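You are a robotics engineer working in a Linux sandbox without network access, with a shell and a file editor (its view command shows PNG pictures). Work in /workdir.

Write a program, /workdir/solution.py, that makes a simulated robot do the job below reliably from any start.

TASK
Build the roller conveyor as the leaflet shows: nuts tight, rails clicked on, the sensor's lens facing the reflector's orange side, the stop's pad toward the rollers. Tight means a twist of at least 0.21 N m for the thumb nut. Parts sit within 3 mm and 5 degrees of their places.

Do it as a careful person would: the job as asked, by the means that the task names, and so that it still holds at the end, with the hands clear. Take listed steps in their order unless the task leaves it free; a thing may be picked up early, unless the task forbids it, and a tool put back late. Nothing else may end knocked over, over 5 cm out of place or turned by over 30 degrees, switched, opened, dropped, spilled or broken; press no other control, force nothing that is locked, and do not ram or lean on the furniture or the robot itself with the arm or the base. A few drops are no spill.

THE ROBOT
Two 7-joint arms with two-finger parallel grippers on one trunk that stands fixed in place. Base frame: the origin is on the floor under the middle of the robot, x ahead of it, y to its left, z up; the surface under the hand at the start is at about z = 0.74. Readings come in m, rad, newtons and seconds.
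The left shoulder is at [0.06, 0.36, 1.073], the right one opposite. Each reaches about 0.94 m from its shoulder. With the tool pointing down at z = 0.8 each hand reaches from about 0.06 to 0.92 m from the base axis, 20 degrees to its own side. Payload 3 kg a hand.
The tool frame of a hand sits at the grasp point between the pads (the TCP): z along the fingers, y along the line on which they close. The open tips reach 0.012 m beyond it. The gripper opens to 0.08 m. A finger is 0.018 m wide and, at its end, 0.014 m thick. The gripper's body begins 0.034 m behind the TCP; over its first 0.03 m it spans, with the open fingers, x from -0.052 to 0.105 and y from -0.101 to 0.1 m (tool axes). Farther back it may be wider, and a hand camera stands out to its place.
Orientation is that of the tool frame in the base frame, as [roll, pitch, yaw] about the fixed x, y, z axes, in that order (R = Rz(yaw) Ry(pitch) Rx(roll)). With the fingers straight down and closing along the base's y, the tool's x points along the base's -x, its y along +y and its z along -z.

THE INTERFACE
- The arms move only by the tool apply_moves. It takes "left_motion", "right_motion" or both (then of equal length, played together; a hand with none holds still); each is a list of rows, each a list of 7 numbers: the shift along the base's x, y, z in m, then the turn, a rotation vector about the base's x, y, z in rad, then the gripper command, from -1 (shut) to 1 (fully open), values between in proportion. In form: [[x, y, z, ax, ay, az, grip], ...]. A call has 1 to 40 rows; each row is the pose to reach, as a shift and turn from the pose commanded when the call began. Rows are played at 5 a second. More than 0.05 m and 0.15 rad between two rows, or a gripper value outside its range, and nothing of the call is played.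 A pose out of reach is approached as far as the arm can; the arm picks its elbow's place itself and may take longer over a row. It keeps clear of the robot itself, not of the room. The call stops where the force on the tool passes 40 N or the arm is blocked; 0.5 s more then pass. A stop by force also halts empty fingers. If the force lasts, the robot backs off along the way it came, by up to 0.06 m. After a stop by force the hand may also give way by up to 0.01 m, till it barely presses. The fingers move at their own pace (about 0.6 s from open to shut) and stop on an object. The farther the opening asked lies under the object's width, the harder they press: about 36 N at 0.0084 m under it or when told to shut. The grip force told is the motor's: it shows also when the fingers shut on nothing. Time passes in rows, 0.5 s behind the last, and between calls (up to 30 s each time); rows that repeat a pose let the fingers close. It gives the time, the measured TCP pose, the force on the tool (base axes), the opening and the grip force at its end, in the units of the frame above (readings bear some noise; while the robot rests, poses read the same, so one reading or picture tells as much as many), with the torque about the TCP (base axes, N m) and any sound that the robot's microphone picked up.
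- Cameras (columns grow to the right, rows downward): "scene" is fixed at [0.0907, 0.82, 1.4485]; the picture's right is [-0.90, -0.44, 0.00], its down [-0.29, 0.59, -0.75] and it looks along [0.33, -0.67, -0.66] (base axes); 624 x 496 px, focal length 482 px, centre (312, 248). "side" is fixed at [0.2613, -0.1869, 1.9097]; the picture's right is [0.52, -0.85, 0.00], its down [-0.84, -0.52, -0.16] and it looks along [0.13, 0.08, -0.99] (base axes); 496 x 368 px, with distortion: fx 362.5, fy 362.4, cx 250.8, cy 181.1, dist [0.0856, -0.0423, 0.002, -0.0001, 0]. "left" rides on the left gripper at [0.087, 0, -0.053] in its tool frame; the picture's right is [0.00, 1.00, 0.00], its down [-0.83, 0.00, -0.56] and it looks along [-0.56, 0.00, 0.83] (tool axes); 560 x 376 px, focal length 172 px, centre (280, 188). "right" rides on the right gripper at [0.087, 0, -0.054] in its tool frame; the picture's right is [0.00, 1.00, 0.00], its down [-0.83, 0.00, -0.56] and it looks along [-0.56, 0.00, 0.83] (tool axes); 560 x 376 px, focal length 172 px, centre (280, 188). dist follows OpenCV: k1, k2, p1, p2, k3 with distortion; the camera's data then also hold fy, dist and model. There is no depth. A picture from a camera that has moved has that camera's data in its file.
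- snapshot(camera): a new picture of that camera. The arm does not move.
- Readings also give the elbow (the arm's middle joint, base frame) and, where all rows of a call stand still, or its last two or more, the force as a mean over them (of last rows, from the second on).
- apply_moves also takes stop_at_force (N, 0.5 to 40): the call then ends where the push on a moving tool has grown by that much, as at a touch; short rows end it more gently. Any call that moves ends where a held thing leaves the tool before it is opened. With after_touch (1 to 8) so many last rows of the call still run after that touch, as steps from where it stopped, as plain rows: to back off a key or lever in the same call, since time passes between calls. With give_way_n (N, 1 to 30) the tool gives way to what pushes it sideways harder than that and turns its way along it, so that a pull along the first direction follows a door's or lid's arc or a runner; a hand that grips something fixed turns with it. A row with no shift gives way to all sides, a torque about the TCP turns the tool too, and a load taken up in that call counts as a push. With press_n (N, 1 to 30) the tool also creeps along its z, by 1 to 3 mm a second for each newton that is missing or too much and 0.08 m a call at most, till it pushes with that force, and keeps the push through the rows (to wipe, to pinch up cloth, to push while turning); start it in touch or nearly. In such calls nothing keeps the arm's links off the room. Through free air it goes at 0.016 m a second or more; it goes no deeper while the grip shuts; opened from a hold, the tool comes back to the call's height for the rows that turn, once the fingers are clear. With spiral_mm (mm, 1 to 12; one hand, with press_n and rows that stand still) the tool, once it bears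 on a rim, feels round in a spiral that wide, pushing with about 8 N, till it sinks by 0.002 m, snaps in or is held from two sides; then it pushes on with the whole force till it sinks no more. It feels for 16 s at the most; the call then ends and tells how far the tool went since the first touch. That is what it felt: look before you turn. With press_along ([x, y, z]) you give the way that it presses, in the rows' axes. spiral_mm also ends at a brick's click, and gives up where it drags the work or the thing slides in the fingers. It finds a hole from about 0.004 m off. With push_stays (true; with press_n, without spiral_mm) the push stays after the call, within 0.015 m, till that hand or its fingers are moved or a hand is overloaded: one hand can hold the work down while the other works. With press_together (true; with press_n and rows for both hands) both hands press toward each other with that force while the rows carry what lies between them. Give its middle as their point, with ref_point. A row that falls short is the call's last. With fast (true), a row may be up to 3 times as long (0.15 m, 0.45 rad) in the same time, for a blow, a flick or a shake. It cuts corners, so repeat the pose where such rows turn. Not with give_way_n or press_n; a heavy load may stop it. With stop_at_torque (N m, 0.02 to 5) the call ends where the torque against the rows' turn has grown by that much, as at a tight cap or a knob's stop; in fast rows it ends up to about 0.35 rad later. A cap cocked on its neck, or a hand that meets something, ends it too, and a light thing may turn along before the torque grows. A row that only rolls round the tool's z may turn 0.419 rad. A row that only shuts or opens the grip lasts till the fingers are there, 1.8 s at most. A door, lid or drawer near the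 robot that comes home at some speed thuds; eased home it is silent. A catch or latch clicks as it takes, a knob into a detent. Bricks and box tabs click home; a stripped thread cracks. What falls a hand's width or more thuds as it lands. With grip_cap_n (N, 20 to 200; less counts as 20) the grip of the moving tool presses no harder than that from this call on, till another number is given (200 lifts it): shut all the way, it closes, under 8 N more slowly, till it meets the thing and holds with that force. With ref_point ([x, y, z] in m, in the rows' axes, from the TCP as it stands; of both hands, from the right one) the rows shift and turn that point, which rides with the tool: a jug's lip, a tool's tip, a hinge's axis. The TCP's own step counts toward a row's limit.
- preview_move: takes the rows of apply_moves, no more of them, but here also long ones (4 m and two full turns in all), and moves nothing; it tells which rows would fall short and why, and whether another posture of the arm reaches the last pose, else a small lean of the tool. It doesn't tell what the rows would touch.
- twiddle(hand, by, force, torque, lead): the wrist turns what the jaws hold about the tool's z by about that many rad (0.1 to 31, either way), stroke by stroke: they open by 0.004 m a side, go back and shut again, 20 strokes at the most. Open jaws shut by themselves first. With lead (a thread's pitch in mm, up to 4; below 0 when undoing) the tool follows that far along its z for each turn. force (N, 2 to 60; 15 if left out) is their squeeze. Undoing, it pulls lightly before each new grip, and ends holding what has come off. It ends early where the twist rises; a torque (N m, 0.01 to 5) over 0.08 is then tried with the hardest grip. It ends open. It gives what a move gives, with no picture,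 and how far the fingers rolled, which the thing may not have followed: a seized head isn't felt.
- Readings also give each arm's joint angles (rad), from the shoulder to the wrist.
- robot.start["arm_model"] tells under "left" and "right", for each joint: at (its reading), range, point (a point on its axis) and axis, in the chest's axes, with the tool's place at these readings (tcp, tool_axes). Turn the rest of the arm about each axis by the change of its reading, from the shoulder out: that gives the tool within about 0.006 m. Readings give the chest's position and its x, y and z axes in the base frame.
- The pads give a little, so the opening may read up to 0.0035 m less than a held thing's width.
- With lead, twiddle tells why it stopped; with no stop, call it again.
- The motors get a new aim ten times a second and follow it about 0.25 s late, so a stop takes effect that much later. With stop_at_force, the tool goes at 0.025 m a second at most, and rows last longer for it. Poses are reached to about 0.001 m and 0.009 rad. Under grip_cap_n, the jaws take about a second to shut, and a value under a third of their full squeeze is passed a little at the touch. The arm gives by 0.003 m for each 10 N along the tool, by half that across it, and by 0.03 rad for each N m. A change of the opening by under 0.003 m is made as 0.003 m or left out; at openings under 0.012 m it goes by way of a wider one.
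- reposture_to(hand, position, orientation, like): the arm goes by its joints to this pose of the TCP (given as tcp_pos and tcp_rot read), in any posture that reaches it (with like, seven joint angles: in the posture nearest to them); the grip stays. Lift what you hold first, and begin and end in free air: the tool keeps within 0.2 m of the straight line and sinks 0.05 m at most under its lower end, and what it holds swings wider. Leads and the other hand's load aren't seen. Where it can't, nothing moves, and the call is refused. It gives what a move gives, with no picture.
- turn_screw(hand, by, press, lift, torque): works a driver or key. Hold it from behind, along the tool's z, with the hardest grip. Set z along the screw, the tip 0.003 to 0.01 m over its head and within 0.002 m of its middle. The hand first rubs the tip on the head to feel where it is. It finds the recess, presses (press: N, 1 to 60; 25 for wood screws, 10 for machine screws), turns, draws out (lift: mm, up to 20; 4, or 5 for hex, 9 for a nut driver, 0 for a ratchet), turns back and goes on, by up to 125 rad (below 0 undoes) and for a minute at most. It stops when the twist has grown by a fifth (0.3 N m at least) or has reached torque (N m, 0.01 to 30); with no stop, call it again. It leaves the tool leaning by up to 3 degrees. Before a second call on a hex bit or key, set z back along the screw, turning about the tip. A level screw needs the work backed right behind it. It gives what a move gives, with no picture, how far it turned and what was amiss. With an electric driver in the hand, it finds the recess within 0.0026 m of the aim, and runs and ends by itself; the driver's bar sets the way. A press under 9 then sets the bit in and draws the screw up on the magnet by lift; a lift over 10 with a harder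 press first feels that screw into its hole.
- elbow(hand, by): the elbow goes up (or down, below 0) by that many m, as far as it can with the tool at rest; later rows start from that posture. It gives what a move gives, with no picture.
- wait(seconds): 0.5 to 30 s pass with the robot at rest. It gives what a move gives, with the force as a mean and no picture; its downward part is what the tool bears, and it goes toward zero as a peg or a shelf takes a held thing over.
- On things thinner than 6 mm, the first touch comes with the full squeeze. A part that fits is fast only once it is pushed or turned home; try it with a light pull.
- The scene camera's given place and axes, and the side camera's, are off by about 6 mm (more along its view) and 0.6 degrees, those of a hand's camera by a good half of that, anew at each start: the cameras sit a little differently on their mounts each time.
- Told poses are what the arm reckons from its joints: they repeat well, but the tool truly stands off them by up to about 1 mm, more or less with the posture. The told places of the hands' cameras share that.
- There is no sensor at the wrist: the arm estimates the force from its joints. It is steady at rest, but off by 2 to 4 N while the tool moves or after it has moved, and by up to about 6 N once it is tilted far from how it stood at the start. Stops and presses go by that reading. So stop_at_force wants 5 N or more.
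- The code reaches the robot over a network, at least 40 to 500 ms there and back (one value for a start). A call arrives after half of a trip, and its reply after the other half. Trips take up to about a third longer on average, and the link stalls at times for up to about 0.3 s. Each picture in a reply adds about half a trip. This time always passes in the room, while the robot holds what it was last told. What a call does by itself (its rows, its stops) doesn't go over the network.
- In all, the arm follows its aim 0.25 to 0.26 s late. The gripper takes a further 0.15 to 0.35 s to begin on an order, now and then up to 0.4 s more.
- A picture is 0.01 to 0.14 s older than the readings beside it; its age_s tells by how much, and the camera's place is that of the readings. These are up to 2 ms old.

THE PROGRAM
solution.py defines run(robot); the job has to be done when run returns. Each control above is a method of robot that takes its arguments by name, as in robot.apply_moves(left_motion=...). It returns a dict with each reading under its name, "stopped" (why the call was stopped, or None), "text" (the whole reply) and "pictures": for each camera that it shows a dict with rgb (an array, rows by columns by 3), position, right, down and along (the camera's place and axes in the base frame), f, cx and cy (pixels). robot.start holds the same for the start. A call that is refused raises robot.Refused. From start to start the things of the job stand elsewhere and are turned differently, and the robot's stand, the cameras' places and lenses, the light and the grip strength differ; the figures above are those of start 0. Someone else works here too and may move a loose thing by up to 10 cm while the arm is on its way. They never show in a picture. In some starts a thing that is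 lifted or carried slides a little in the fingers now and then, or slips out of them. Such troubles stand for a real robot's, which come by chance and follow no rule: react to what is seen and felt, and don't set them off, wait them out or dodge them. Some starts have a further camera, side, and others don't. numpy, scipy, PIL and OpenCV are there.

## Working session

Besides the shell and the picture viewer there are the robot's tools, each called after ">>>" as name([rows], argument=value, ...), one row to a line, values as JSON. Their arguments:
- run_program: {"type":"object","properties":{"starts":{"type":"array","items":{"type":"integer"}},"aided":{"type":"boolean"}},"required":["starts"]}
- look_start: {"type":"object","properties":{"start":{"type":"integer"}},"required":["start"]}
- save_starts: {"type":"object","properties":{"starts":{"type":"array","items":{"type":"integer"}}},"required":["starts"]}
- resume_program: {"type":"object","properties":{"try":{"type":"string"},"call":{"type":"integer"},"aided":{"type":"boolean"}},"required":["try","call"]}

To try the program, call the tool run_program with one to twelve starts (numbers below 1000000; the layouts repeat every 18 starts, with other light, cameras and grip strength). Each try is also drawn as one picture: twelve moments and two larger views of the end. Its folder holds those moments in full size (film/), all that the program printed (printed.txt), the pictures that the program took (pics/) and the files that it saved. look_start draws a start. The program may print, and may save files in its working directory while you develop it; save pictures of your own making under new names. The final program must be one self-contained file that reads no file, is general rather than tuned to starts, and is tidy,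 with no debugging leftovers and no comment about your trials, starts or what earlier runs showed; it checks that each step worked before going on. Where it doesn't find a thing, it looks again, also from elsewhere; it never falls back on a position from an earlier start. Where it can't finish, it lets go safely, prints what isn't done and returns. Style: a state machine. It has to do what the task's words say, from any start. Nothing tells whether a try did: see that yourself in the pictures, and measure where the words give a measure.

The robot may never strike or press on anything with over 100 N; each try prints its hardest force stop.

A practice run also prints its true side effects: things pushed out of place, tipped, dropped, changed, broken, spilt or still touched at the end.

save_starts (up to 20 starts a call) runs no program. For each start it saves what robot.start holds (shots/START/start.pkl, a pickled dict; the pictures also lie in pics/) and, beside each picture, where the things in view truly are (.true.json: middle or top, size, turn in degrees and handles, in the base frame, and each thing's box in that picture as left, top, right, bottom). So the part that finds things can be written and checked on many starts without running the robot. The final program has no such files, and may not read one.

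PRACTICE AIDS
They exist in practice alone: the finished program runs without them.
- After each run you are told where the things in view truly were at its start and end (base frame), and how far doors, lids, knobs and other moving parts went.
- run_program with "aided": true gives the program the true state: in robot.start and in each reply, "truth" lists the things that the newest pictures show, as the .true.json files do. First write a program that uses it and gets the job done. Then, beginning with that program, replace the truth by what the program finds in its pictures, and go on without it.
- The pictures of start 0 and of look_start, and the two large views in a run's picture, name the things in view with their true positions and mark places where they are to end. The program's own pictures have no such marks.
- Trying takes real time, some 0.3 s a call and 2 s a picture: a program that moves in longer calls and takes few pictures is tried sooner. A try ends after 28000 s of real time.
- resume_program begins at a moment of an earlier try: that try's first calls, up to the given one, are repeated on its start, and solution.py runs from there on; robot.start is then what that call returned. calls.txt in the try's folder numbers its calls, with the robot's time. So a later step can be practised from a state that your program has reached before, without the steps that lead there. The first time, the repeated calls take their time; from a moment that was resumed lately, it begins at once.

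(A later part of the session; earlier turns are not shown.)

```bash
cd /workdir && cat src/70_arm.py; grep -n "open(\|pickle\|truth\|print(" solution.py
```

```text
# ---------------------------------------------------------------- the arms

UPPER_ARM, FOREARM, FOREARM_KINK = 326.6, 392.8, 0.21
WRIST_BACK, WRIST_END, WRIST_ASIDE = 207.0, 290.0, 88.0
SPAN_LIMITS, SPAN_EASY = (220.0, 713.0), (250.0, 690.0)
TWIST_LIMIT, TWIST_EASY = 2.7, 2.3
BEND_LIMIT, BEND_EASY = -0.6, -0.15
SHOULDER_TURN, ELBOW_SWING = 1.9, 140.0
TRAVEL_GAP = 15.0
WRIST = Block(58, 58, 58).boxes
HEADROOM = Block(*zip(*TABLE_TOP), (0, 74)).boxes
COLUMN = Block(85, 95, (-340, 80)).boxes


class Arm:
    """One arm with its hand and camera. All poses are those of the tool, in the bench frame."""

    def __init__(self, robot, readings, sounds, hand):
        self.robot, self.readings, self.sounds, self.hand = robot, readings, sounds, hand
        self.side = 1 if hand == "left" else -1
        self.bench, self.mount = shift(z=SURFACE - TABLE), np.eye(4)
        self.told_shoulder = 1000 * np.add(readings["chest position"], readings["arm_model"][hand]["point"][0])
        self.told_aim, self.opening = self.told_pose, FULL_OPENING

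    @property
    def told_pose(self):
        pose = shift(*np.multiply(self.readings[self.hand + "_tcp_pos"], 1000))
        pose[:3, :3] = Rotation.from_euler("xyz", self.readings[self.hand + "_tcp_rot"]).as_matrix()
        return pose

    @property
    def pose(self):
        return inv(self.bench) @ self.told_pose

    @property
    def aim(self):
        return inv(self.bench) @ self.told_aim

    @property
    def shoulder(self):
        return (self.told_shoulder - self.bench[:3, 3]) @ self.bench[:3, :3]

    @property
    def width(self):
        return 1000 * self.readings[self.hand + "_grip_width"]

    @property
    def resting_pose(self):
        return tool_pose(self.shoulder + (290, 140 * self.side, -25))

    @property
    def wound_up(self):
        """Whether the shoulder has turned so far, or the elbow hangs so far aside, that a joint may reach its end."""
        elbow = 1000 * np.array(self.readings[self.hand + "_elbow"]) - self.told_shoulder
        aside = elbow @ unit(np.cross(self.wrist(self.pose) - self.shoulder, EZ))
        return abs(aside) > ELBOW_SWING or abs(self.readings[self.hand + "_joint angles"][0]) > SHOULDER_TURN

    def wrist(self, pose):
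        behind = pose[:3, 3] - WRIST_BACK * pose[:3, 2]
        inward = self.shoulder - behind
        return behind + WRIST_ASIDE * unit(inward - inward @ pose[:3, 2] * pose[:3, 2])

    def span(self, pose):
        return norm(self.wrist(pose) - self.shoulder)

    def middle_yaw(self, pose):
        """The yaw at which the last joint would stand in the middle of its range."""
        out = pose[:3, 3] - WRIST_BACK * pose[:3, 2] - self.shoulder
        return np.arctan2(out[1], out[0]) - self.side * np.pi / 4

    def twist(self, pose):
        return wrap(yaw_of(pose @ DOWN) - self.middle_yaw(pose))

    def bend(self, pose):
        """How far the hand is bent down from the line of the forearm; to bend far up, the wrist would have to flip."""
        behind = pose[:3, 3] - WRIST_BACK * pose[:3, 2] - self.shoulder
        out = math.hypot(behind[0], behind[1])
        lean = math.atan2(behind[:2] @ pose[:2, 2], -pose[2, 2] * out)
        out, up = out - WRIST_ASIDE * math.cos(lean), behind[2] - WRIST_ASIDE * math.sin(lean)
        cosine = (FOREARM ** 2 + out ** 2 + up ** 2 - UPPER_ARM ** 2) / (2 * FOREARM * math.hypot(out, up))
        return math.atan2(out, -up) - math.acos(min(cosine, 1)) - FOREARM_KINK - lean

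    def strain(self, pose):
        """0 for a pose that the arm takes with ease, more near its limits, infinite beyond them."""
        span, twist, bend = self.span(pose), abs(self.twist(pose)), self.bend(pose)
        across = (self.shoulder[1] - pose[1, 3]) * self.side - 0.5 * (pose[0, 3] - self.shoulder[0])
        before_trunk = pose[0, 3] - WRIST_END * pose[0, 2] - self.shoulder[0]
        jointed = SPAN_LIMITS[0] < span < SPAN_LIMITS[1] and twist < TWIST_LIMIT and bend > BEND_LIMIT
        if not jointed or across > 400 or before_trunk < 58:
            return np.inf
        return (max(0, SPAN_EASY[0] - span, span - SPAN_EASY[1]) / 20 + max(0, twist - TWIST_EASY) * 2
                + max(0, BEND_EASY - bend) * 7 + max(0, across - 250) / 150 + max(0, 90 - before_trunk) / 15)

    def boxes(self, pose):
        return Boxes.join([HAND.moved(pose), WRIST.moved(shift(*self.wrist(pose)))])

    def within_reach(self, pose):
        for _ in range(40):
            span = self.span(pose)
            excess = span - np.clip(span, SPAN_LIMITS[0] + 5, SPAN_LIMITS[1])
            if abs(excess) < 0.5:
                break
            pose = shift(*-excess * unit((self.wrist(pose) - self.shoulder) * (1, 1, 0))) @ pose
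        return pose

    def line(self, start, goal, step=44.0, swing=0.125):
        """Poses on the straight way to the goal; the hand turns the way round that its last joint allows."""
        def coordinates(pose):
            yaw = self.middle_yaw(pose) + self.twist(pose)
            return np.r_[pose[:3, 3], turn_of(pose @ DOWN @ turn(-yaw * EZ))[:2], yaw]
        first, last = coordinates(start), coordinates(goal)
        count = int(np.ceil(max(1, norm((last - first)[:3]) / step, norm((last - first)[3:]) / swing)))
        return [shift(*at[:3]) @ turn((at[3], at[4], 0)) @ turn(at[5] * EZ) @ DOWN
                for at in np.linspace(first, last, count + 1)[1:]]

    def row(self, pose, opening):
        gap = gap_between(self.told_aim, self.bench @ pose)
        return [float(value) for value in (*gap[:3] / 1000, *gap[3:], 2 * opening / FULL_OPENING - 1)]

    def call(self, control, **arguments):
        try:
            reply = getattr(self.robot, control)(**arguments)
        except self.robot.Refused as refusal:
            raise StepFailed(f"{control} was refused: {refusal}") from refusal
        self.readings.update(reply)
        self.sounds.add(str(reply.get("heard")))
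        return reply

    def reaches(self, poses):
        """Whether the robot says that the arm can go through these poses in turn."""
        way = [pose for start, goal in zip([self.aim] + poses, poses) for pose in self.line(start, goal, 250, 1.0)]
        rows = np.array([self.row(self.within_reach(pose), self.opening) for pose in way[:40]])
        for before, after in zip(rows[:, 3:6], rows[1:, 3:6]):
            after -= 2 * np.pi * unit(after) * (norm(after - before) > np.pi)
        return "fall short" not in self.call("preview_move", **{self.hand + "_motion": rows.tolist()})["text"]

    def play(self, poses, openings=None, **options):
        """Goes through the poses; returns why the robot stopped short, or None."""
        steps = list(zip(poses, openings or itertools.repeat(self.opening)))
        while steps:
            rows = list(itertools.takewhile(lambda row: norm(row[3:6]) < 2.9, itertools.starmap(self.row, steps[:40])))
            stopped = self.call("apply_moves", **{self.hand + "_motion": rows}, **options)["stopped"]
            (pose, self.opening), steps = steps[len(rows) - 1], steps[len(rows):]
            self.told_aim = self.told_pose if stopped else self.bench @ pose
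            if stopped:
                return stopped
        return None

    def follow(self, poses):
        """Goes through poses in free air and makes sure that the tool arrives."""
        for _ in range(3):
            if stopped := self.play(poses + poses[-1:]):
                raise StepFailed(f"the {self.hand} arm was stopped: {stopped}")
            miss = gap_between(self.told_aim, self.told_pose)
            arrived = norm(miss[:3]) < 2 and norm(miss[3:]) < 0.02
            self.told_aim = nudged(self.told_aim, miss * (0.3 if arrived else 1))
            if arrived:
                return
            poses = self.line(self.aim, poses[-1], 20)
        raise StepFailed(f"the {self.hand} arm falls short")

    def go(self, goal, step=30.0):
        self.follow(self.line(self.aim, goal, step))

    def feel(self, goal, force, step=4.0):
        """Goes slowly toward the goal until something resists; returns how much of the way is left."""
        way = unit(place_of(goal) - place_of(self.aim))
        stopped = self.play(self.line(self.aim, goal, step), stop_at_force=force)
        left = (place_of(goal) - place_of(self.pose)) @ way
        if stopped:
            self.told_aim = self.bench @ shift(*-left * way) @ goal
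        return left

    def bear_down(self, poses, **options):
        """Goes through the poses while it presses down lightly."""
        self.play(poses, press_n=10, press_along=[0, 0, -1], **options)
        self.told_aim = shift(*place_of(self.told_pose) - place_of(self.told_aim)) @ self.told_aim

    def at_height(self, pose, height):
        return self.within_reach(raised(pose, height - pose[2, 3]))

    def lift_needed(self, pose, tips, obstacles):
        """How far above this pose the hand keeps clear of the obstacles."""
        lift = 0.0
        while pose[2, 3] + lift < 420:
            over = self.at_height(pose, pose[2, 3] + lift)
            lack = TRAVEL_GAP - Boxes.join([self.boxes(over), tips.moved(over)]).clearance(obstacles, TRAVEL_GAP)
            if lack <= 0:
                return lift
            lift += max(lack, 5)
        raise StepFailed("there is no free way")

    def travel(self, goal, obstacles, load=()):
        """Goes up, across and down to the goal; with a load (boxes) gently, and no higher than need be."""
        far = not load and norm((place_of(goal) - place_of(self.aim))[:2]) > 120
        obstacles = Boxes.join([obstacles, COLUMN.moved(shift(*self.shoulder))] + [HEADROOM] * bool(far))
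        tips = Boxes.join([fingers(round(max(self.opening, self.width))), *load])
        step = 24.0 if load else 44.0
        way = [self.aim] + self.line(self.aim, goal, step)
        lifts = ndimage.maximum_filter1d([self.lift_needed(pose, tips, obstacles) for pose in way], 3)
        heights = lifts + [pose[2, 3] for pose in way]
        heights = np.minimum(np.maximum.accumulate(heights), np.maximum.accumulate(heights[::-1])[::-1])
        way = list(map(self.at_height, way, heights))
        across = [pose for ends in zip(way, way[1:]) for pose in self.line(*ends, step + 2, 0.135)]
        rise = self.line(self.aim, way[0], step / 2) + way[:1] if lifts[0] else []
        fall = way[-1:] + self.line(way[-1], goal, step / 1.5) if lifts[-1] else []
        self.follow(rise + across + fall)

    def unwind(self, obstacles):
        """Goes toward its rest as far as it can, and from there by its joints into its first posture."""
        with contextlib.suppress(StepFailed):
            self.play(self.line(self.aim, self.at_height(self.aim, self.resting_pose[2, 3])))
            self.travel(self.resting_pose, obstacles)
        rest = self.bench @ self.resting_pose
        self.call("reposture_to", hand=self.hand, position=(place_of(rest) / 1000).tolist(),
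                  orientation=Rotation.from_matrix(rest[:3, :3]).as_euler("xyz").tolist(),
                  like=list(self.readings["arm_model"][self.hand]["at"]))
        self.told_aim = rest

    def grip(self, opening):
        self.play([self.aim], [opening])

    def view_of(self, picture):
        return View(picture, self.told_pose, self.width, self.bench, self.mount)

    def look(self):
        return self.view_of(self.call("snapshot", camera=self.hand)["pictures"][self.hand])

    def look_from(self, eye, yaw, pitch, obstacles):
        """Takes a picture from as near this place of the camera as reach and obstacles allow."""
        avoided = Boxes.join([obstacles, HEADROOM])
        for _ in range(30):
            pose = tool_pose(eye, yaw * DEG, pitch * DEG) @ shift(*-CAMERA_PLACE)
            excess = np.sign(self.span(pose) - np.clip(self.span(pose), *SPAN_EASY))
            hindered = Boxes.join([self.boxes(pose), fingers(FULL_OPENING).moved(pose)]).clearance(avoided, 30) < 22
            overwound = np.sign(self.twist(pose)) * (abs(self.twist(pose)) > TWIST_EASY)
            if not (excess or hindered or overwound):
                break
            eye = eye - 8 * excess * unit((eye - self.shoulder) * (1, 1, 0)) + hindered * np.array([-10, 0, 10])
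            yaw, pitch = yaw - 10 * overwound, pitch - 4 * excess * np.cos(yaw * DEG)
        self.opening = FULL_OPENING
        self.travel(pose, obstacles)
        return self.look()
2060:                print(f"{state.__name__}: {failure}")
2063:        print("Not done: " + ", ".join(undone) if undone else "The conveyor is built.")
```

```bash
cd /workdir && cp solution.py dev/final_A.py && md5sum solution.py
```

```text
403c3952b7693ef6a63cc487edf2827e  solution.py
```

>>> run_program(starts=[108,101,102,103,104,105])

```text
start 108: the program ran to its end; ended at 1195 s after 544 calls; force stops 0; side effects: none; picture: runs/031_start108/film.png
truly, at the start (base frame, m): side frame middle [0.475, 0.225, 0.766], turned 175.0 degrees; side frame middle [0.413, 0.431, 0.766], turned 132.0 degrees; steel roller middle [0.428, -0.19, 0.763], turned -6.0 degrees; steel roller middle [0.425, -0.324, 0.756], turned -77.0 degrees; steel roller middle [0.463, -0.002, 0.763], turned 73.0 degrees; steel roller middle [0.375, -0.498, 0.75], turned -97.0 degrees; rubber roller middle [0.307, -0.215, 0.75], turned 100.0 degrees; steel roller middle [0.522, -0.117, 0.763], turned 32.0 degrees; rubber roller middle [0.555, -0.246, 0.75], turned 96.0 degrees; steel roller middle [0.773, -0.241, 0.75], turned -150.0 degrees; light sensor middle [0.311, -0.063, 0.763], turned -66.0 degrees; reflector middle [0.64, -0.185, 0.782], turned 151.0 degrees; end stop middle [0.335, 0.005, 0.775], turned -92.0 degrees; thumb nut middle [0.294, 0.114, 0.749], turned -12.0 degrees; guide rail middle [0.497, -0.399, 0.749], turned 3.0 degrees; thumb nut middle [0.312, 0.051, 0.749], turned -107.0 degrees
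truly, at the end (base frame, m): side frame middle [0.428, -0.03, 0.779], turned -90.0 degrees; side frame middle [0.573, -0.031, 0.779], turned 90.0 degrees; steel roller middle [0.5, 0.022, 0.788], turned -91.0 degrees; steel roller middle [0.501, -0.152, 0.788], turned -91.0 degrees; steel roller middle [0.499, -0.012, 0.788], turned 89.0 degrees; steel roller middle [0.501, 0.092, 0.788], turned -91.0 degrees; rubber roller middle [0.5, -0.048, 0.788], turned 90.0 degrees; steel roller middle [0.5, -0.083, 0.788], turned 90.0 degrees; rubber roller middle [0.5, -0.117, 0.788], turned 89.0 degrees; steel roller middle [0.499, 0.057, 0.788], turned -91.0 degrees; light sensor middle [0.443, 0.142, 0.795], turned -89.0 degrees; reflector middle [0.56, 0.142, 0.795], turned -90.0 degrees; end stop middle [0.5, -0.199, 0.788], turned -90.0 degrees; thumb nut middle [0.589, -0.03, 0.765], turned -2.0 degrees; guide rail middle [0.456, -0.03, 0.807], turned 90.0 degrees; thumb nut middle [0.411, -0.03, 0.765], turned -93.0 degrees
carry: the left arm was stopped: stopped in row 10 (left hand): the held thing left the tool; the commanded pose is now the measured one
carry: the right arm was stopped: stopped in row 8 (right hand): the held thing left the tool; the commanded pose is now the measured one
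grasp: the fingers met something at the stop
The conveyor is built.

start 101: the program ran to its end; ended at 973 s after 459 calls; force stops 0; side effects: none; picture: runs/031_start101/film.png
truly, at the start (base frame, m): side frame middle [0.674, 0.234, 0.766], turned -178.0 degrees; side frame middle [0.649, 0.381, 0.766], turned -174.0 degrees; steel roller middle [0.501, -0.328, 0.756], turned 65.0 degrees; steel roller middle [0.6, -0.318, 0.76], turned 0.0 degrees; steel roller middle [0.634, -0.253, 0.75], turned 90.0 degrees; steel roller middle [0.726, -0.057, 0.763], turned 80.0 degrees; rubber roller middle [0.618, -0.163, 0.763], turned 125.0 degrees; steel roller middle [0.878, -0.217, 0.75], turned -154.0 degrees; rubber roller middle [0.733, -0.12, 0.763], turned 95.0 degrees; steel roller middle [0.807, -0.332, 0.756], turned 65.0 degrees; light sensor middle [0.546, 0.118, 0.782], turned -125.0 degrees; reflector middle [0.468, -0.13, 0.782], turned -172.0 degrees; end stop middle [0.522, -0.201, 0.775], turned 22.0 degrees; thumb nut middle [0.487, 0.113, 0.749], turned -132.0 degrees; guide rail middle [0.74, -0.413, 0.749], turned 177.0 degrees; thumb nut middle [0.489, 0.032, 0.749], turned -141.0 degrees
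truly, at the end (base frame, m): side frame middle [0.773, -0.03, 0.779], turned 90.0 degrees; side frame middle [0.628, -0.03, 0.779], turned -90.0 degrees; steel roller middle [0.702, 0.022, 0.788], turned 90.0 degrees; steel roller middle [0.7, 0.093, 0.788], turned 90.0 degrees; steel roller middle [0.7, -0.083, 0.788], turned 90.0 degrees; steel roller middle [0.701, 0.058, 0.788], turned 90.0 degrees; rubber roller middle [0.7, -0.047, 0.788], turned -90.0 degrees; steel roller middle [0.7, -0.152, 0.788], turned -90.0 degrees; rubber roller middle [0.699, -0.117, 0.788], turned 90.0 degrees; steel roller middle [0.7, -0.013, 0.788], turned 90.0 degrees; light sensor middle [0.642, 0.143, 0.795], turned -90.0 degrees; reflector middle [0.76, 0.142, 0.795], turned -90.0 degrees; end stop middle [0.7, -0.199, 0.788], turned -90.0 degrees; thumb nut middle [0.611, -0.03, 0.765], turned 158.0 degrees; guide rail middle [0.745, -0.03, 0.807], turned -90.0 degrees; thumb nut middle [0.789, -0.03, 0.765], turned 155.0 degrees
approach: the frame is not where it was
The conveyor is built.

start 102: the program ran to its end; ended at 1005 s after 471 calls; force stops 0; side effects: none; picture: runs/031_start102/film.png
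truly, at the start (base frame, m): side frame middle [0.569, 0.327, 0.766], turned 2.0 degrees; side frame middle [0.6, 0.418, 0.766], turned -178.0 degrees; steel roller middle [0.38, 0.004, 0.75], turned -172.0 degrees; steel roller middle [0.54, -0.017, 0.763], turned 167.0 degrees; steel roller middle [0.571, -0.405, 0.75], turned 121.0 degrees; steel roller middle [0.635, 0.013, 0.763], turned 113.0 degrees; rubber roller middle [0.412, -0.222, 0.758], turned -9.0 degrees; steel roller middle [0.519, -0.138, 0.75], turned 90.0 degrees; rubber roller middle [0.428, -0.407, 0.75], turned 4.0 degrees; steel roller middle [0.634, -0.081, 0.763], turned -103.0 degrees; light sensor middle [0.425, -0.083, 0.788], turned 28.0 degrees; reflector middle [0.473, 0.167, 0.782], turned -157.0 degrees; end stop middle [0.565, -0.231, 0.781], turned 139.0 degrees; thumb nut middle [0.551, 0.527, 0.749], turned -146.0 degrees; guide rail middle [0.538, -0.303, 0.749], turned -178.0 degrees; thumb nut middle [0.414, 0.188, 0.749], turned -140.0 degrees
truly, at the end (base frame, m): side frame middle [0.528, 0.07, 0.779], turned -90.0 degrees; side frame middle [0.673, 0.07, 0.779], turned 90.0 degrees; steel roller middle [0.6, 0.017, 0.788], turned -90.0 degrees; steel roller middle [0.599, 0.158, 0.788], turned -90.0 degrees; steel roller middle [0.599, 0.192, 0.788], turned 90.0 degrees; steel roller middle [0.6, 0.088, 0.788], turned -90.0 degrees; rubber roller middle [0.601, 0.052, 0.788], turned 90.0 degrees; steel roller middle [0.601, -0.052, 0.788], turned 90.0 degrees; rubber roller middle [0.601, -0.017, 0.788], turned 90.0 degrees; steel roller middle [0.599, 0.123, 0.788], turned -90.0 degrees; light sensor middle [0.542, 0.243, 0.795], turned -90.0 degrees; reflector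 middle [0.66, 0.243, 0.795], turned -90.0 degrees; end stop middle [0.6, -0.099, 0.788], turned -90.0 degrees; thumb nut middle [0.689, 0.07, 0.765], turned 179.0 degrees; guide rail middle [0.555, 0.07, 0.807], turned -90.0 degrees; thumb nut middle [0.511, 0.07, 0.765], turned 154.0 degrees
approach: the steel roller is not where it was
The conveyor is built.

start 103: the program ran to its end; ended at 990 s after 467 calls; force stops 1, the hardest at 40 N; side effects: none; picture: runs/031_start103/film.png
truly, at the start (base frame, m): side frame middle [0.555, 0.276, 0.766], turned -175.0 degrees; side frame middle [0.445, 0.476, 0.766], turned -166.0 degrees; steel roller middle [0.508, -0.279, 0.756], turned -122.0 degrees; steel roller middle [0.4, -0.268, 0.76], turned 0.0 degrees; steel roller middle [0.505, 0.002, 0.763], turned -175.0 degrees; steel roller middle [0.652, -0.024, 0.75], turned 42.0 degrees; rubber roller middle [0.309, -0.174, 0.75], turned 67.0 degrees; steel roller middle [0.478, -0.138, 0.763], turned 162.0 degrees; rubber roller middle [0.668, -0.128, 0.75], turned 142.0 degrees; steel roller middle [0.682, -0.322, 0.75], turned 159.0 degrees; light sensor middle [0.284, 0.331, 0.782], turned -149.0 degrees; reflector middle [0.271, -0.268, 0.782], turned -29.0 degrees; end stop middle [0.326, -0.029, 0.781], turned 91.0 degrees; thumb nut middle [0.327, 0.09, 0.749], turned -176.0 degrees; guide rail middle [0.534, -0.5, 0.749], turned -177.0 degrees; thumb nut middle [0.308, 0.146, 0.749], turned 22.0 degrees
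truly, at the end (base frame, m): side frame middle [0.428, 0.02, 0.779], turned -90.0 degrees; side frame middle [0.573, 0.021, 0.779], turned 90.0 degrees; steel roller middle [0.5, -0.032, 0.788], turned -89.0 degrees; steel roller middle [0.501, 0.143, 0.788], turned 91.0 degrees; steel roller middle [0.5, 0.073, 0.788], turned -90.0 degrees; steel roller middle [0.5, 0.107, 0.788], turned 91.0 degrees; rubber roller middle [0.501, -0.067, 0.788], turned 91.0 degrees; steel roller middle [0.499, 0.038, 0.788], turned 91.0 degrees; rubber roller middle [0.501, 0.003, 0.788], turned 91.0 degrees; steel roller middle [0.501, -0.102, 0.788], turned -89.0 degrees; light sensor middle [0.442, 0.192, 0.795], turned -90.0 degrees; reflector middle [0.56, 0.192, 0.795], turned -90.0 degrees; end stop middle [0.5, -0.149, 0.788], turned -90.0 degrees; thumb nut middle [0.589, 0.02, 0.765], turned -164.0 degrees; guide rail middle [0.455, 0.02, 0.807], turned -90.0 degrees; thumb nut middle [0.411, 0.02, 0.765], turned -13.0 degrees
carry: the left arm was stopped: stopped in row 18 (left hand): the held thing left the tool; the commanded pose is now the measured one
carry: the right arm was stopped: stopped in row 7 (right hand): the held thing left the tool; the commanded pose is now the measured one
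The conveyor is built.

start 104: the program ran to its end; ended at 989 s after 451 calls; force stops 0; side effects: none; picture: runs/031_start104/film.png
truly, at the start (base frame, m): side frame middle [0.73, 0.251, 0.766], turned -167.0 degrees; side frame middle [0.647, 0.406, 0.766], turned -7.0 degrees; steel roller middle [0.621, -0.134, 0.763], turned -109.0 degrees; steel roller middle [0.568, -0.24, 0.75], turned 91.0 degrees; steel roller middle [0.838, -0.082, 0.75], turned 170.0 degrees; steel roller middle [0.724, -0.193, 0.763], turned 87.0 degrees; rubber roller middle [0.517, -0.443, 0.75], turned 91.0 degrees; steel roller middle [0.646, -0.011, 0.763], turned 44.0 degrees; rubber roller middle [0.735, -0.593, 0.75], turned -126.0 degrees; steel roller middle [0.789, -0.388, 0.75], turned -20.0 degrees; light sensor middle [0.417, -0.32, 0.782], turned -105.0 degrees; reflector middle [0.438, -0.229, 0.782], turned -137.0 degrees; end stop middle [0.519, -0.13, 0.775], turned 58.0 degrees; thumb nut middle [0.459, 0.155, 0.749], turned 158.0 degrees; guide rail middle [0.829, -0.385, 0.749], turned -92.0 degrees; thumb nut middle [0.521, 0.112, 0.749], turned 36.0 degrees
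truly, at the end (base frame, m): side frame middle [0.723, -0.03, 0.779], turned 90.0 degrees; side frame middle [0.578, -0.03, 0.779], turned -90.0 degrees; steel roller middle [0.649, 0.092, 0.788], turned -90.0 degrees; steel roller middle [0.651, -0.082, 0.788], turned 90.0 degrees; steel roller middle [0.65, -0.153, 0.788], turned 90.0 degrees; steel roller middle [0.649, 0.057, 0.788], turned 90.0 degrees; rubber roller middle [0.651, -0.118, 0.788], turned 90.0 degrees; steel roller middle [0.65, 0.023, 0.788], turned -90.0 degrees; rubber roller middle [0.649, -0.048, 0.788], turned -90.0 degrees; steel roller middle [0.649, -0.012, 0.788], turned 90.0 degrees; light sensor middle [0.593, 0.143, 0.795], turned -90.0 degrees; reflector middle [0.71, 0.143, 0.795], turned -90.0 degrees; end stop middle [0.65, -0.199, 0.788], turned -90.0 degrees; thumb nut middle [0.739, -0.03, 0.765], turned 24.0 degrees; guide rail middle [0.606, -0.03, 0.807], turned -90.0 degrees; thumb nut middle [0.561, -0.03, 0.765], turned 2.0 degrees
The conveyor is built.

start 105: the program ran to its end; ended at 970 s after 453 calls; force stops 0; side effects: none; picture: runs/031_start105/film.png
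truly, at the start (base frame, m): side frame middle [0.673, 0.36, 0.766], turned 4.0 degrees; side frame middle [0.558, 0.502, 0.766], turned 157.0 degrees; steel roller middle [0.461, -0.083, 0.75], turned 85.0 degrees; steel roller middle [0.55, -0.168, 0.76], turned 0.0 degrees; steel roller middle [0.855, -0.193, 0.75], turned 179.0 degrees; steel roller middle [0.688, 0.075, 0.763], turned -115.0 degrees; rubber roller middle [0.763, -0.056, 0.763], turned 85.0 degrees; steel roller middle [0.59, -0.008, 0.763], turned -69.0 degrees; rubber roller middle [0.67, -0.168, 0.76], turned 0.0 degrees; steel roller middle [0.584, -0.406, 0.75], turned 112.0 degrees; light sensor middle [0.429, 0.358, 0.782], turned 147.0 degrees; reflector middle [0.782, 0.056, 0.782], turned 122.0 degrees; end stop middle [0.474, 0.016, 0.781], turned 132.0 degrees; thumb nut middle [0.52, 0.164, 0.749], turned 114.0 degrees; guide rail middle [0.579, -0.278, 0.749], turned 1.0 degrees; thumb nut middle [0.45, 0.184, 0.749], turned -146.0 degrees
truly, at the end (base frame, m): side frame middle [0.578, 0.12, 0.779], turned -90.0 degrees; side frame middle [0.723, 0.121, 0.779], turned 90.0 degrees; steel roller middle [0.651, 0.068, 0.788], turned 91.0 degrees; steel roller middle [0.65, 0.173, 0.788], turned 90.0 degrees; steel roller middle [0.649, -0.002, 0.788], turned -90.0 degrees; steel roller middle [0.651, 0.243, 0.788], turned -90.0 degrees; rubber roller middle [0.651, 0.033, 0.788], turned 90.0 degrees; steel roller middle [0.65, 0.208, 0.788], turned -90.0 degrees; rubber roller middle [0.651, 0.103, 0.788], turned 90.0 degrees; steel roller middle [0.65, 0.138, 0.788], turned 90.0 degrees; light sensor middle [0.593, 0.292, 0.795], turned -90.0 degrees; reflector middle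 [0.71, 0.293, 0.795], turned -90.0 degrees; end stop middle [0.65, -0.048, 0.788], turned -90.0 degrees; thumb nut middle [0.561, 0.12, 0.765], turned 83.0 degrees; guide rail middle [0.605, 0.12, 0.807], turned 90.0 degrees; thumb nut middle [0.739, 0.12, 0.765], turned -105.0 degrees
The conveyor is built.
```

```bash
cd /workdir && ls runs/031_start108 runs/031_start108/film | head -40; ls runs/031_start108/pics | tail -8; grep -n -i "snap\|twiddle" runs/031_start108/calls.txt | grep -v snapshot | head -20; tail -3 runs/031_start108/calls.txt
```

```text
runs/031_start108:
calls.txt
film
film.png
pics
printed.txt
solution.py

runs/031_start108/film:
00_0s.png
01_43s.png
02_68s.png
03_148s.png
04_200s.png
05_288s.png
06_362s.png
07_514s.png
08_647s.png
09_896s.png
10_1049s.png
11_1195s.png
587_right.json
587_right.png
590_left.json
590_left.png
592_left.json
592_left.png
594_left.json
594_left.png
177:177 435.9 s twiddle
179:179 450.9 s twiddle
208:208 580.6 s twiddle
210:210 594.9 s twiddle
542 1191.3 s apply_moves
543 1191.5 s snapshot
544 1194.9 s apply_moves
```

View /workdir/runs/031_start108/film.png

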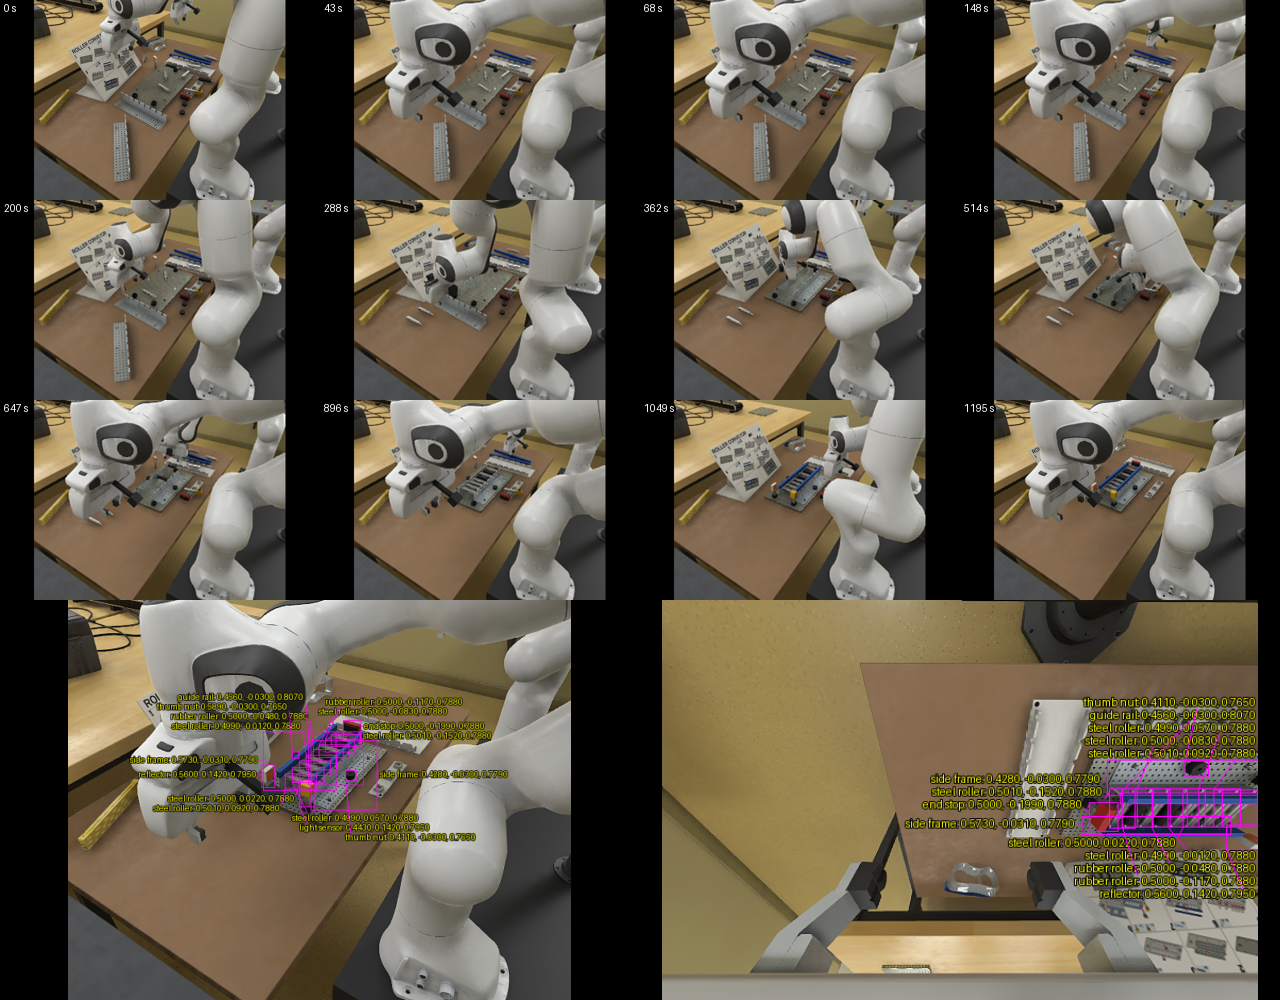

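```bash
cd /workdir && md5sum solution.py dev/final_A.py && ls runs | tail -8 && cat > dev/ends.py <<'E'
import sys, glob, cv2, numpy as np
rows=[]
for run in sys.argv[1:]:
    d=glob.glob(f'/workdir/runs/*_start{run}')[-1]
    pics=sorted(glob.glob(d+'/pics/*.png'), key=lambda p:int(p.split('/')[-1].split('_')[0]))
    tiles=[]
    for p in (pics[-4], pics[-3]):
        im=cv2.imread(p)[0:290,80:480]
        im=cv2.resize(im,None,fx=1.9,fy=1.9,interpolation=cv2.INTER_CUBIC)
        cv2.putText(im,run+' '+p.split('/')[-1],(5,20),0,.6,(0,255,255),2)
        tiles.append(im)
    rows.append(np.hstack(tiles))
cv2.imwrite('/workdir/v/ends.png',np.vstack(rows))
E
cd dev && python3 ends.py 108 101 102 && cp ../v/ends.png ../v/ends1.png && python3 ends.py 103 104 105 && cp ../v/ends.png ../v/ends2.png
```

```text
403c3952b7693ef6a63cc487edf2827e  solution.py
403c3952b7693ef6a63cc487edf2827e  dev/final_A.py
030_start45
030_start52
031_start101
031_start102
031_start103
031_start104
031_start105
031_start108
```

View /workdir/v/ends1.png

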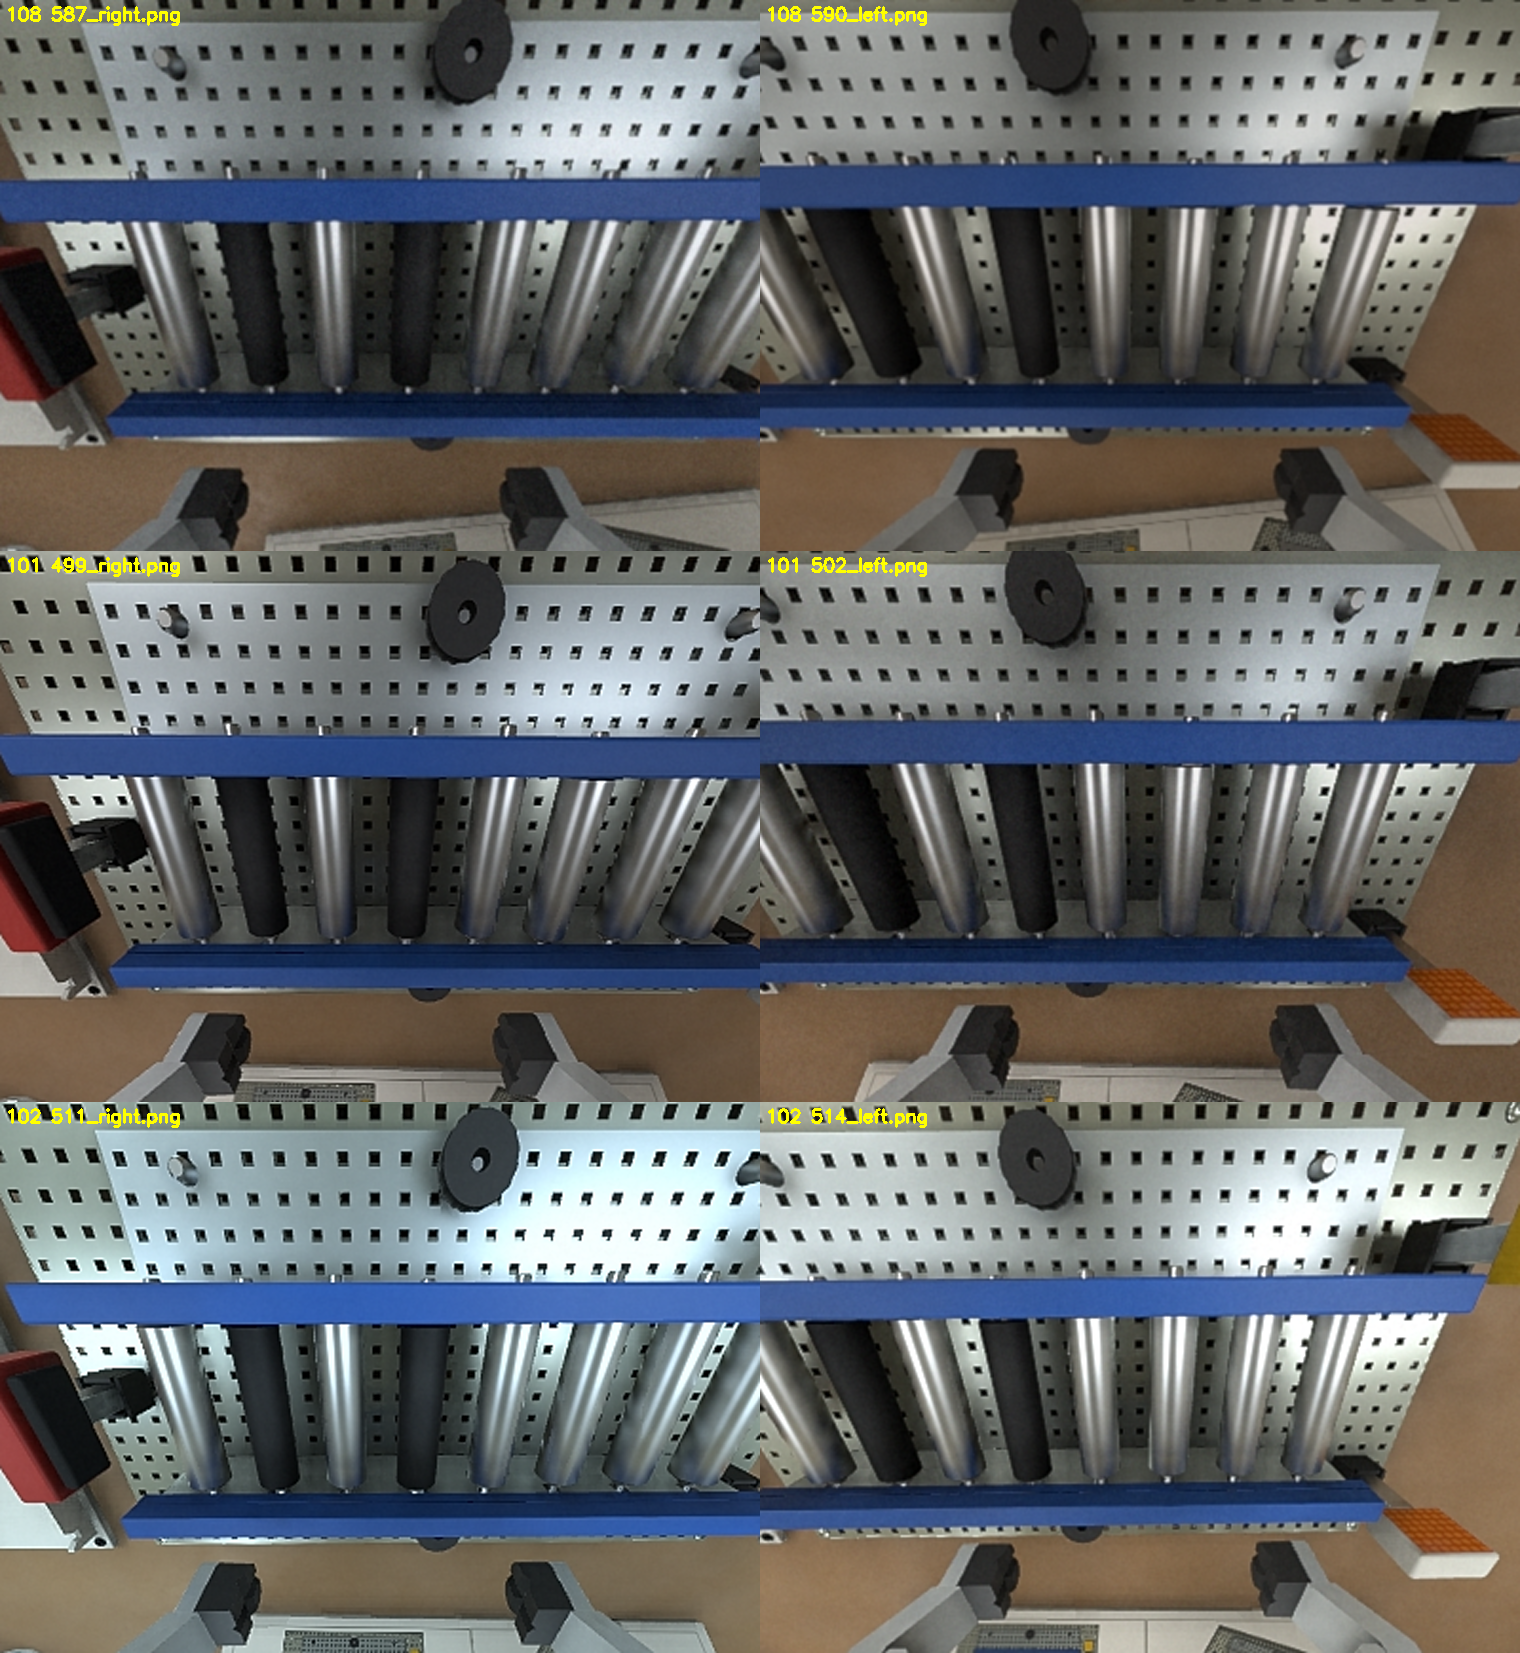

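View /workdir/v/ends2.png

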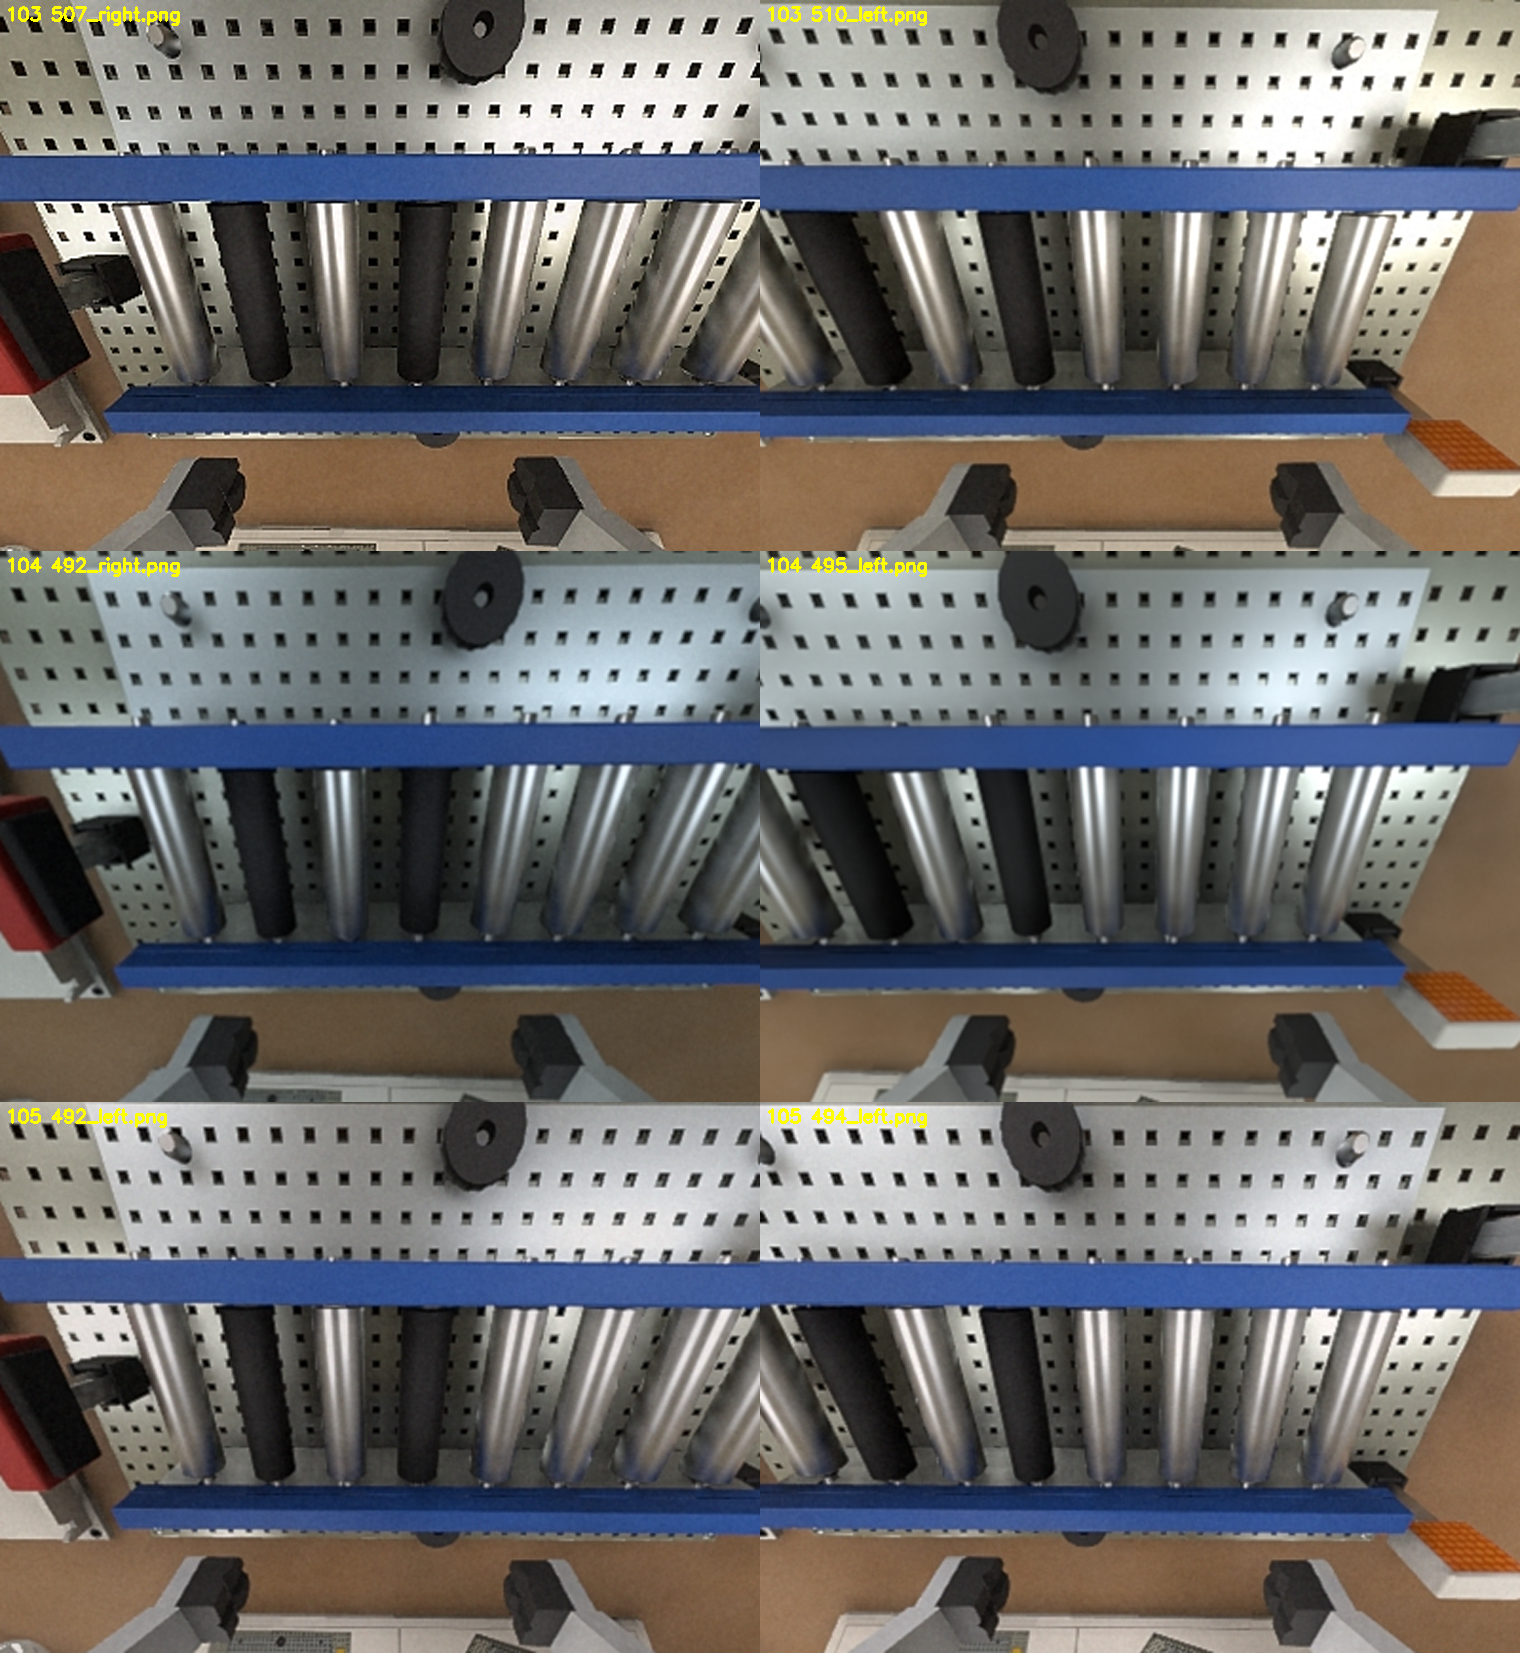

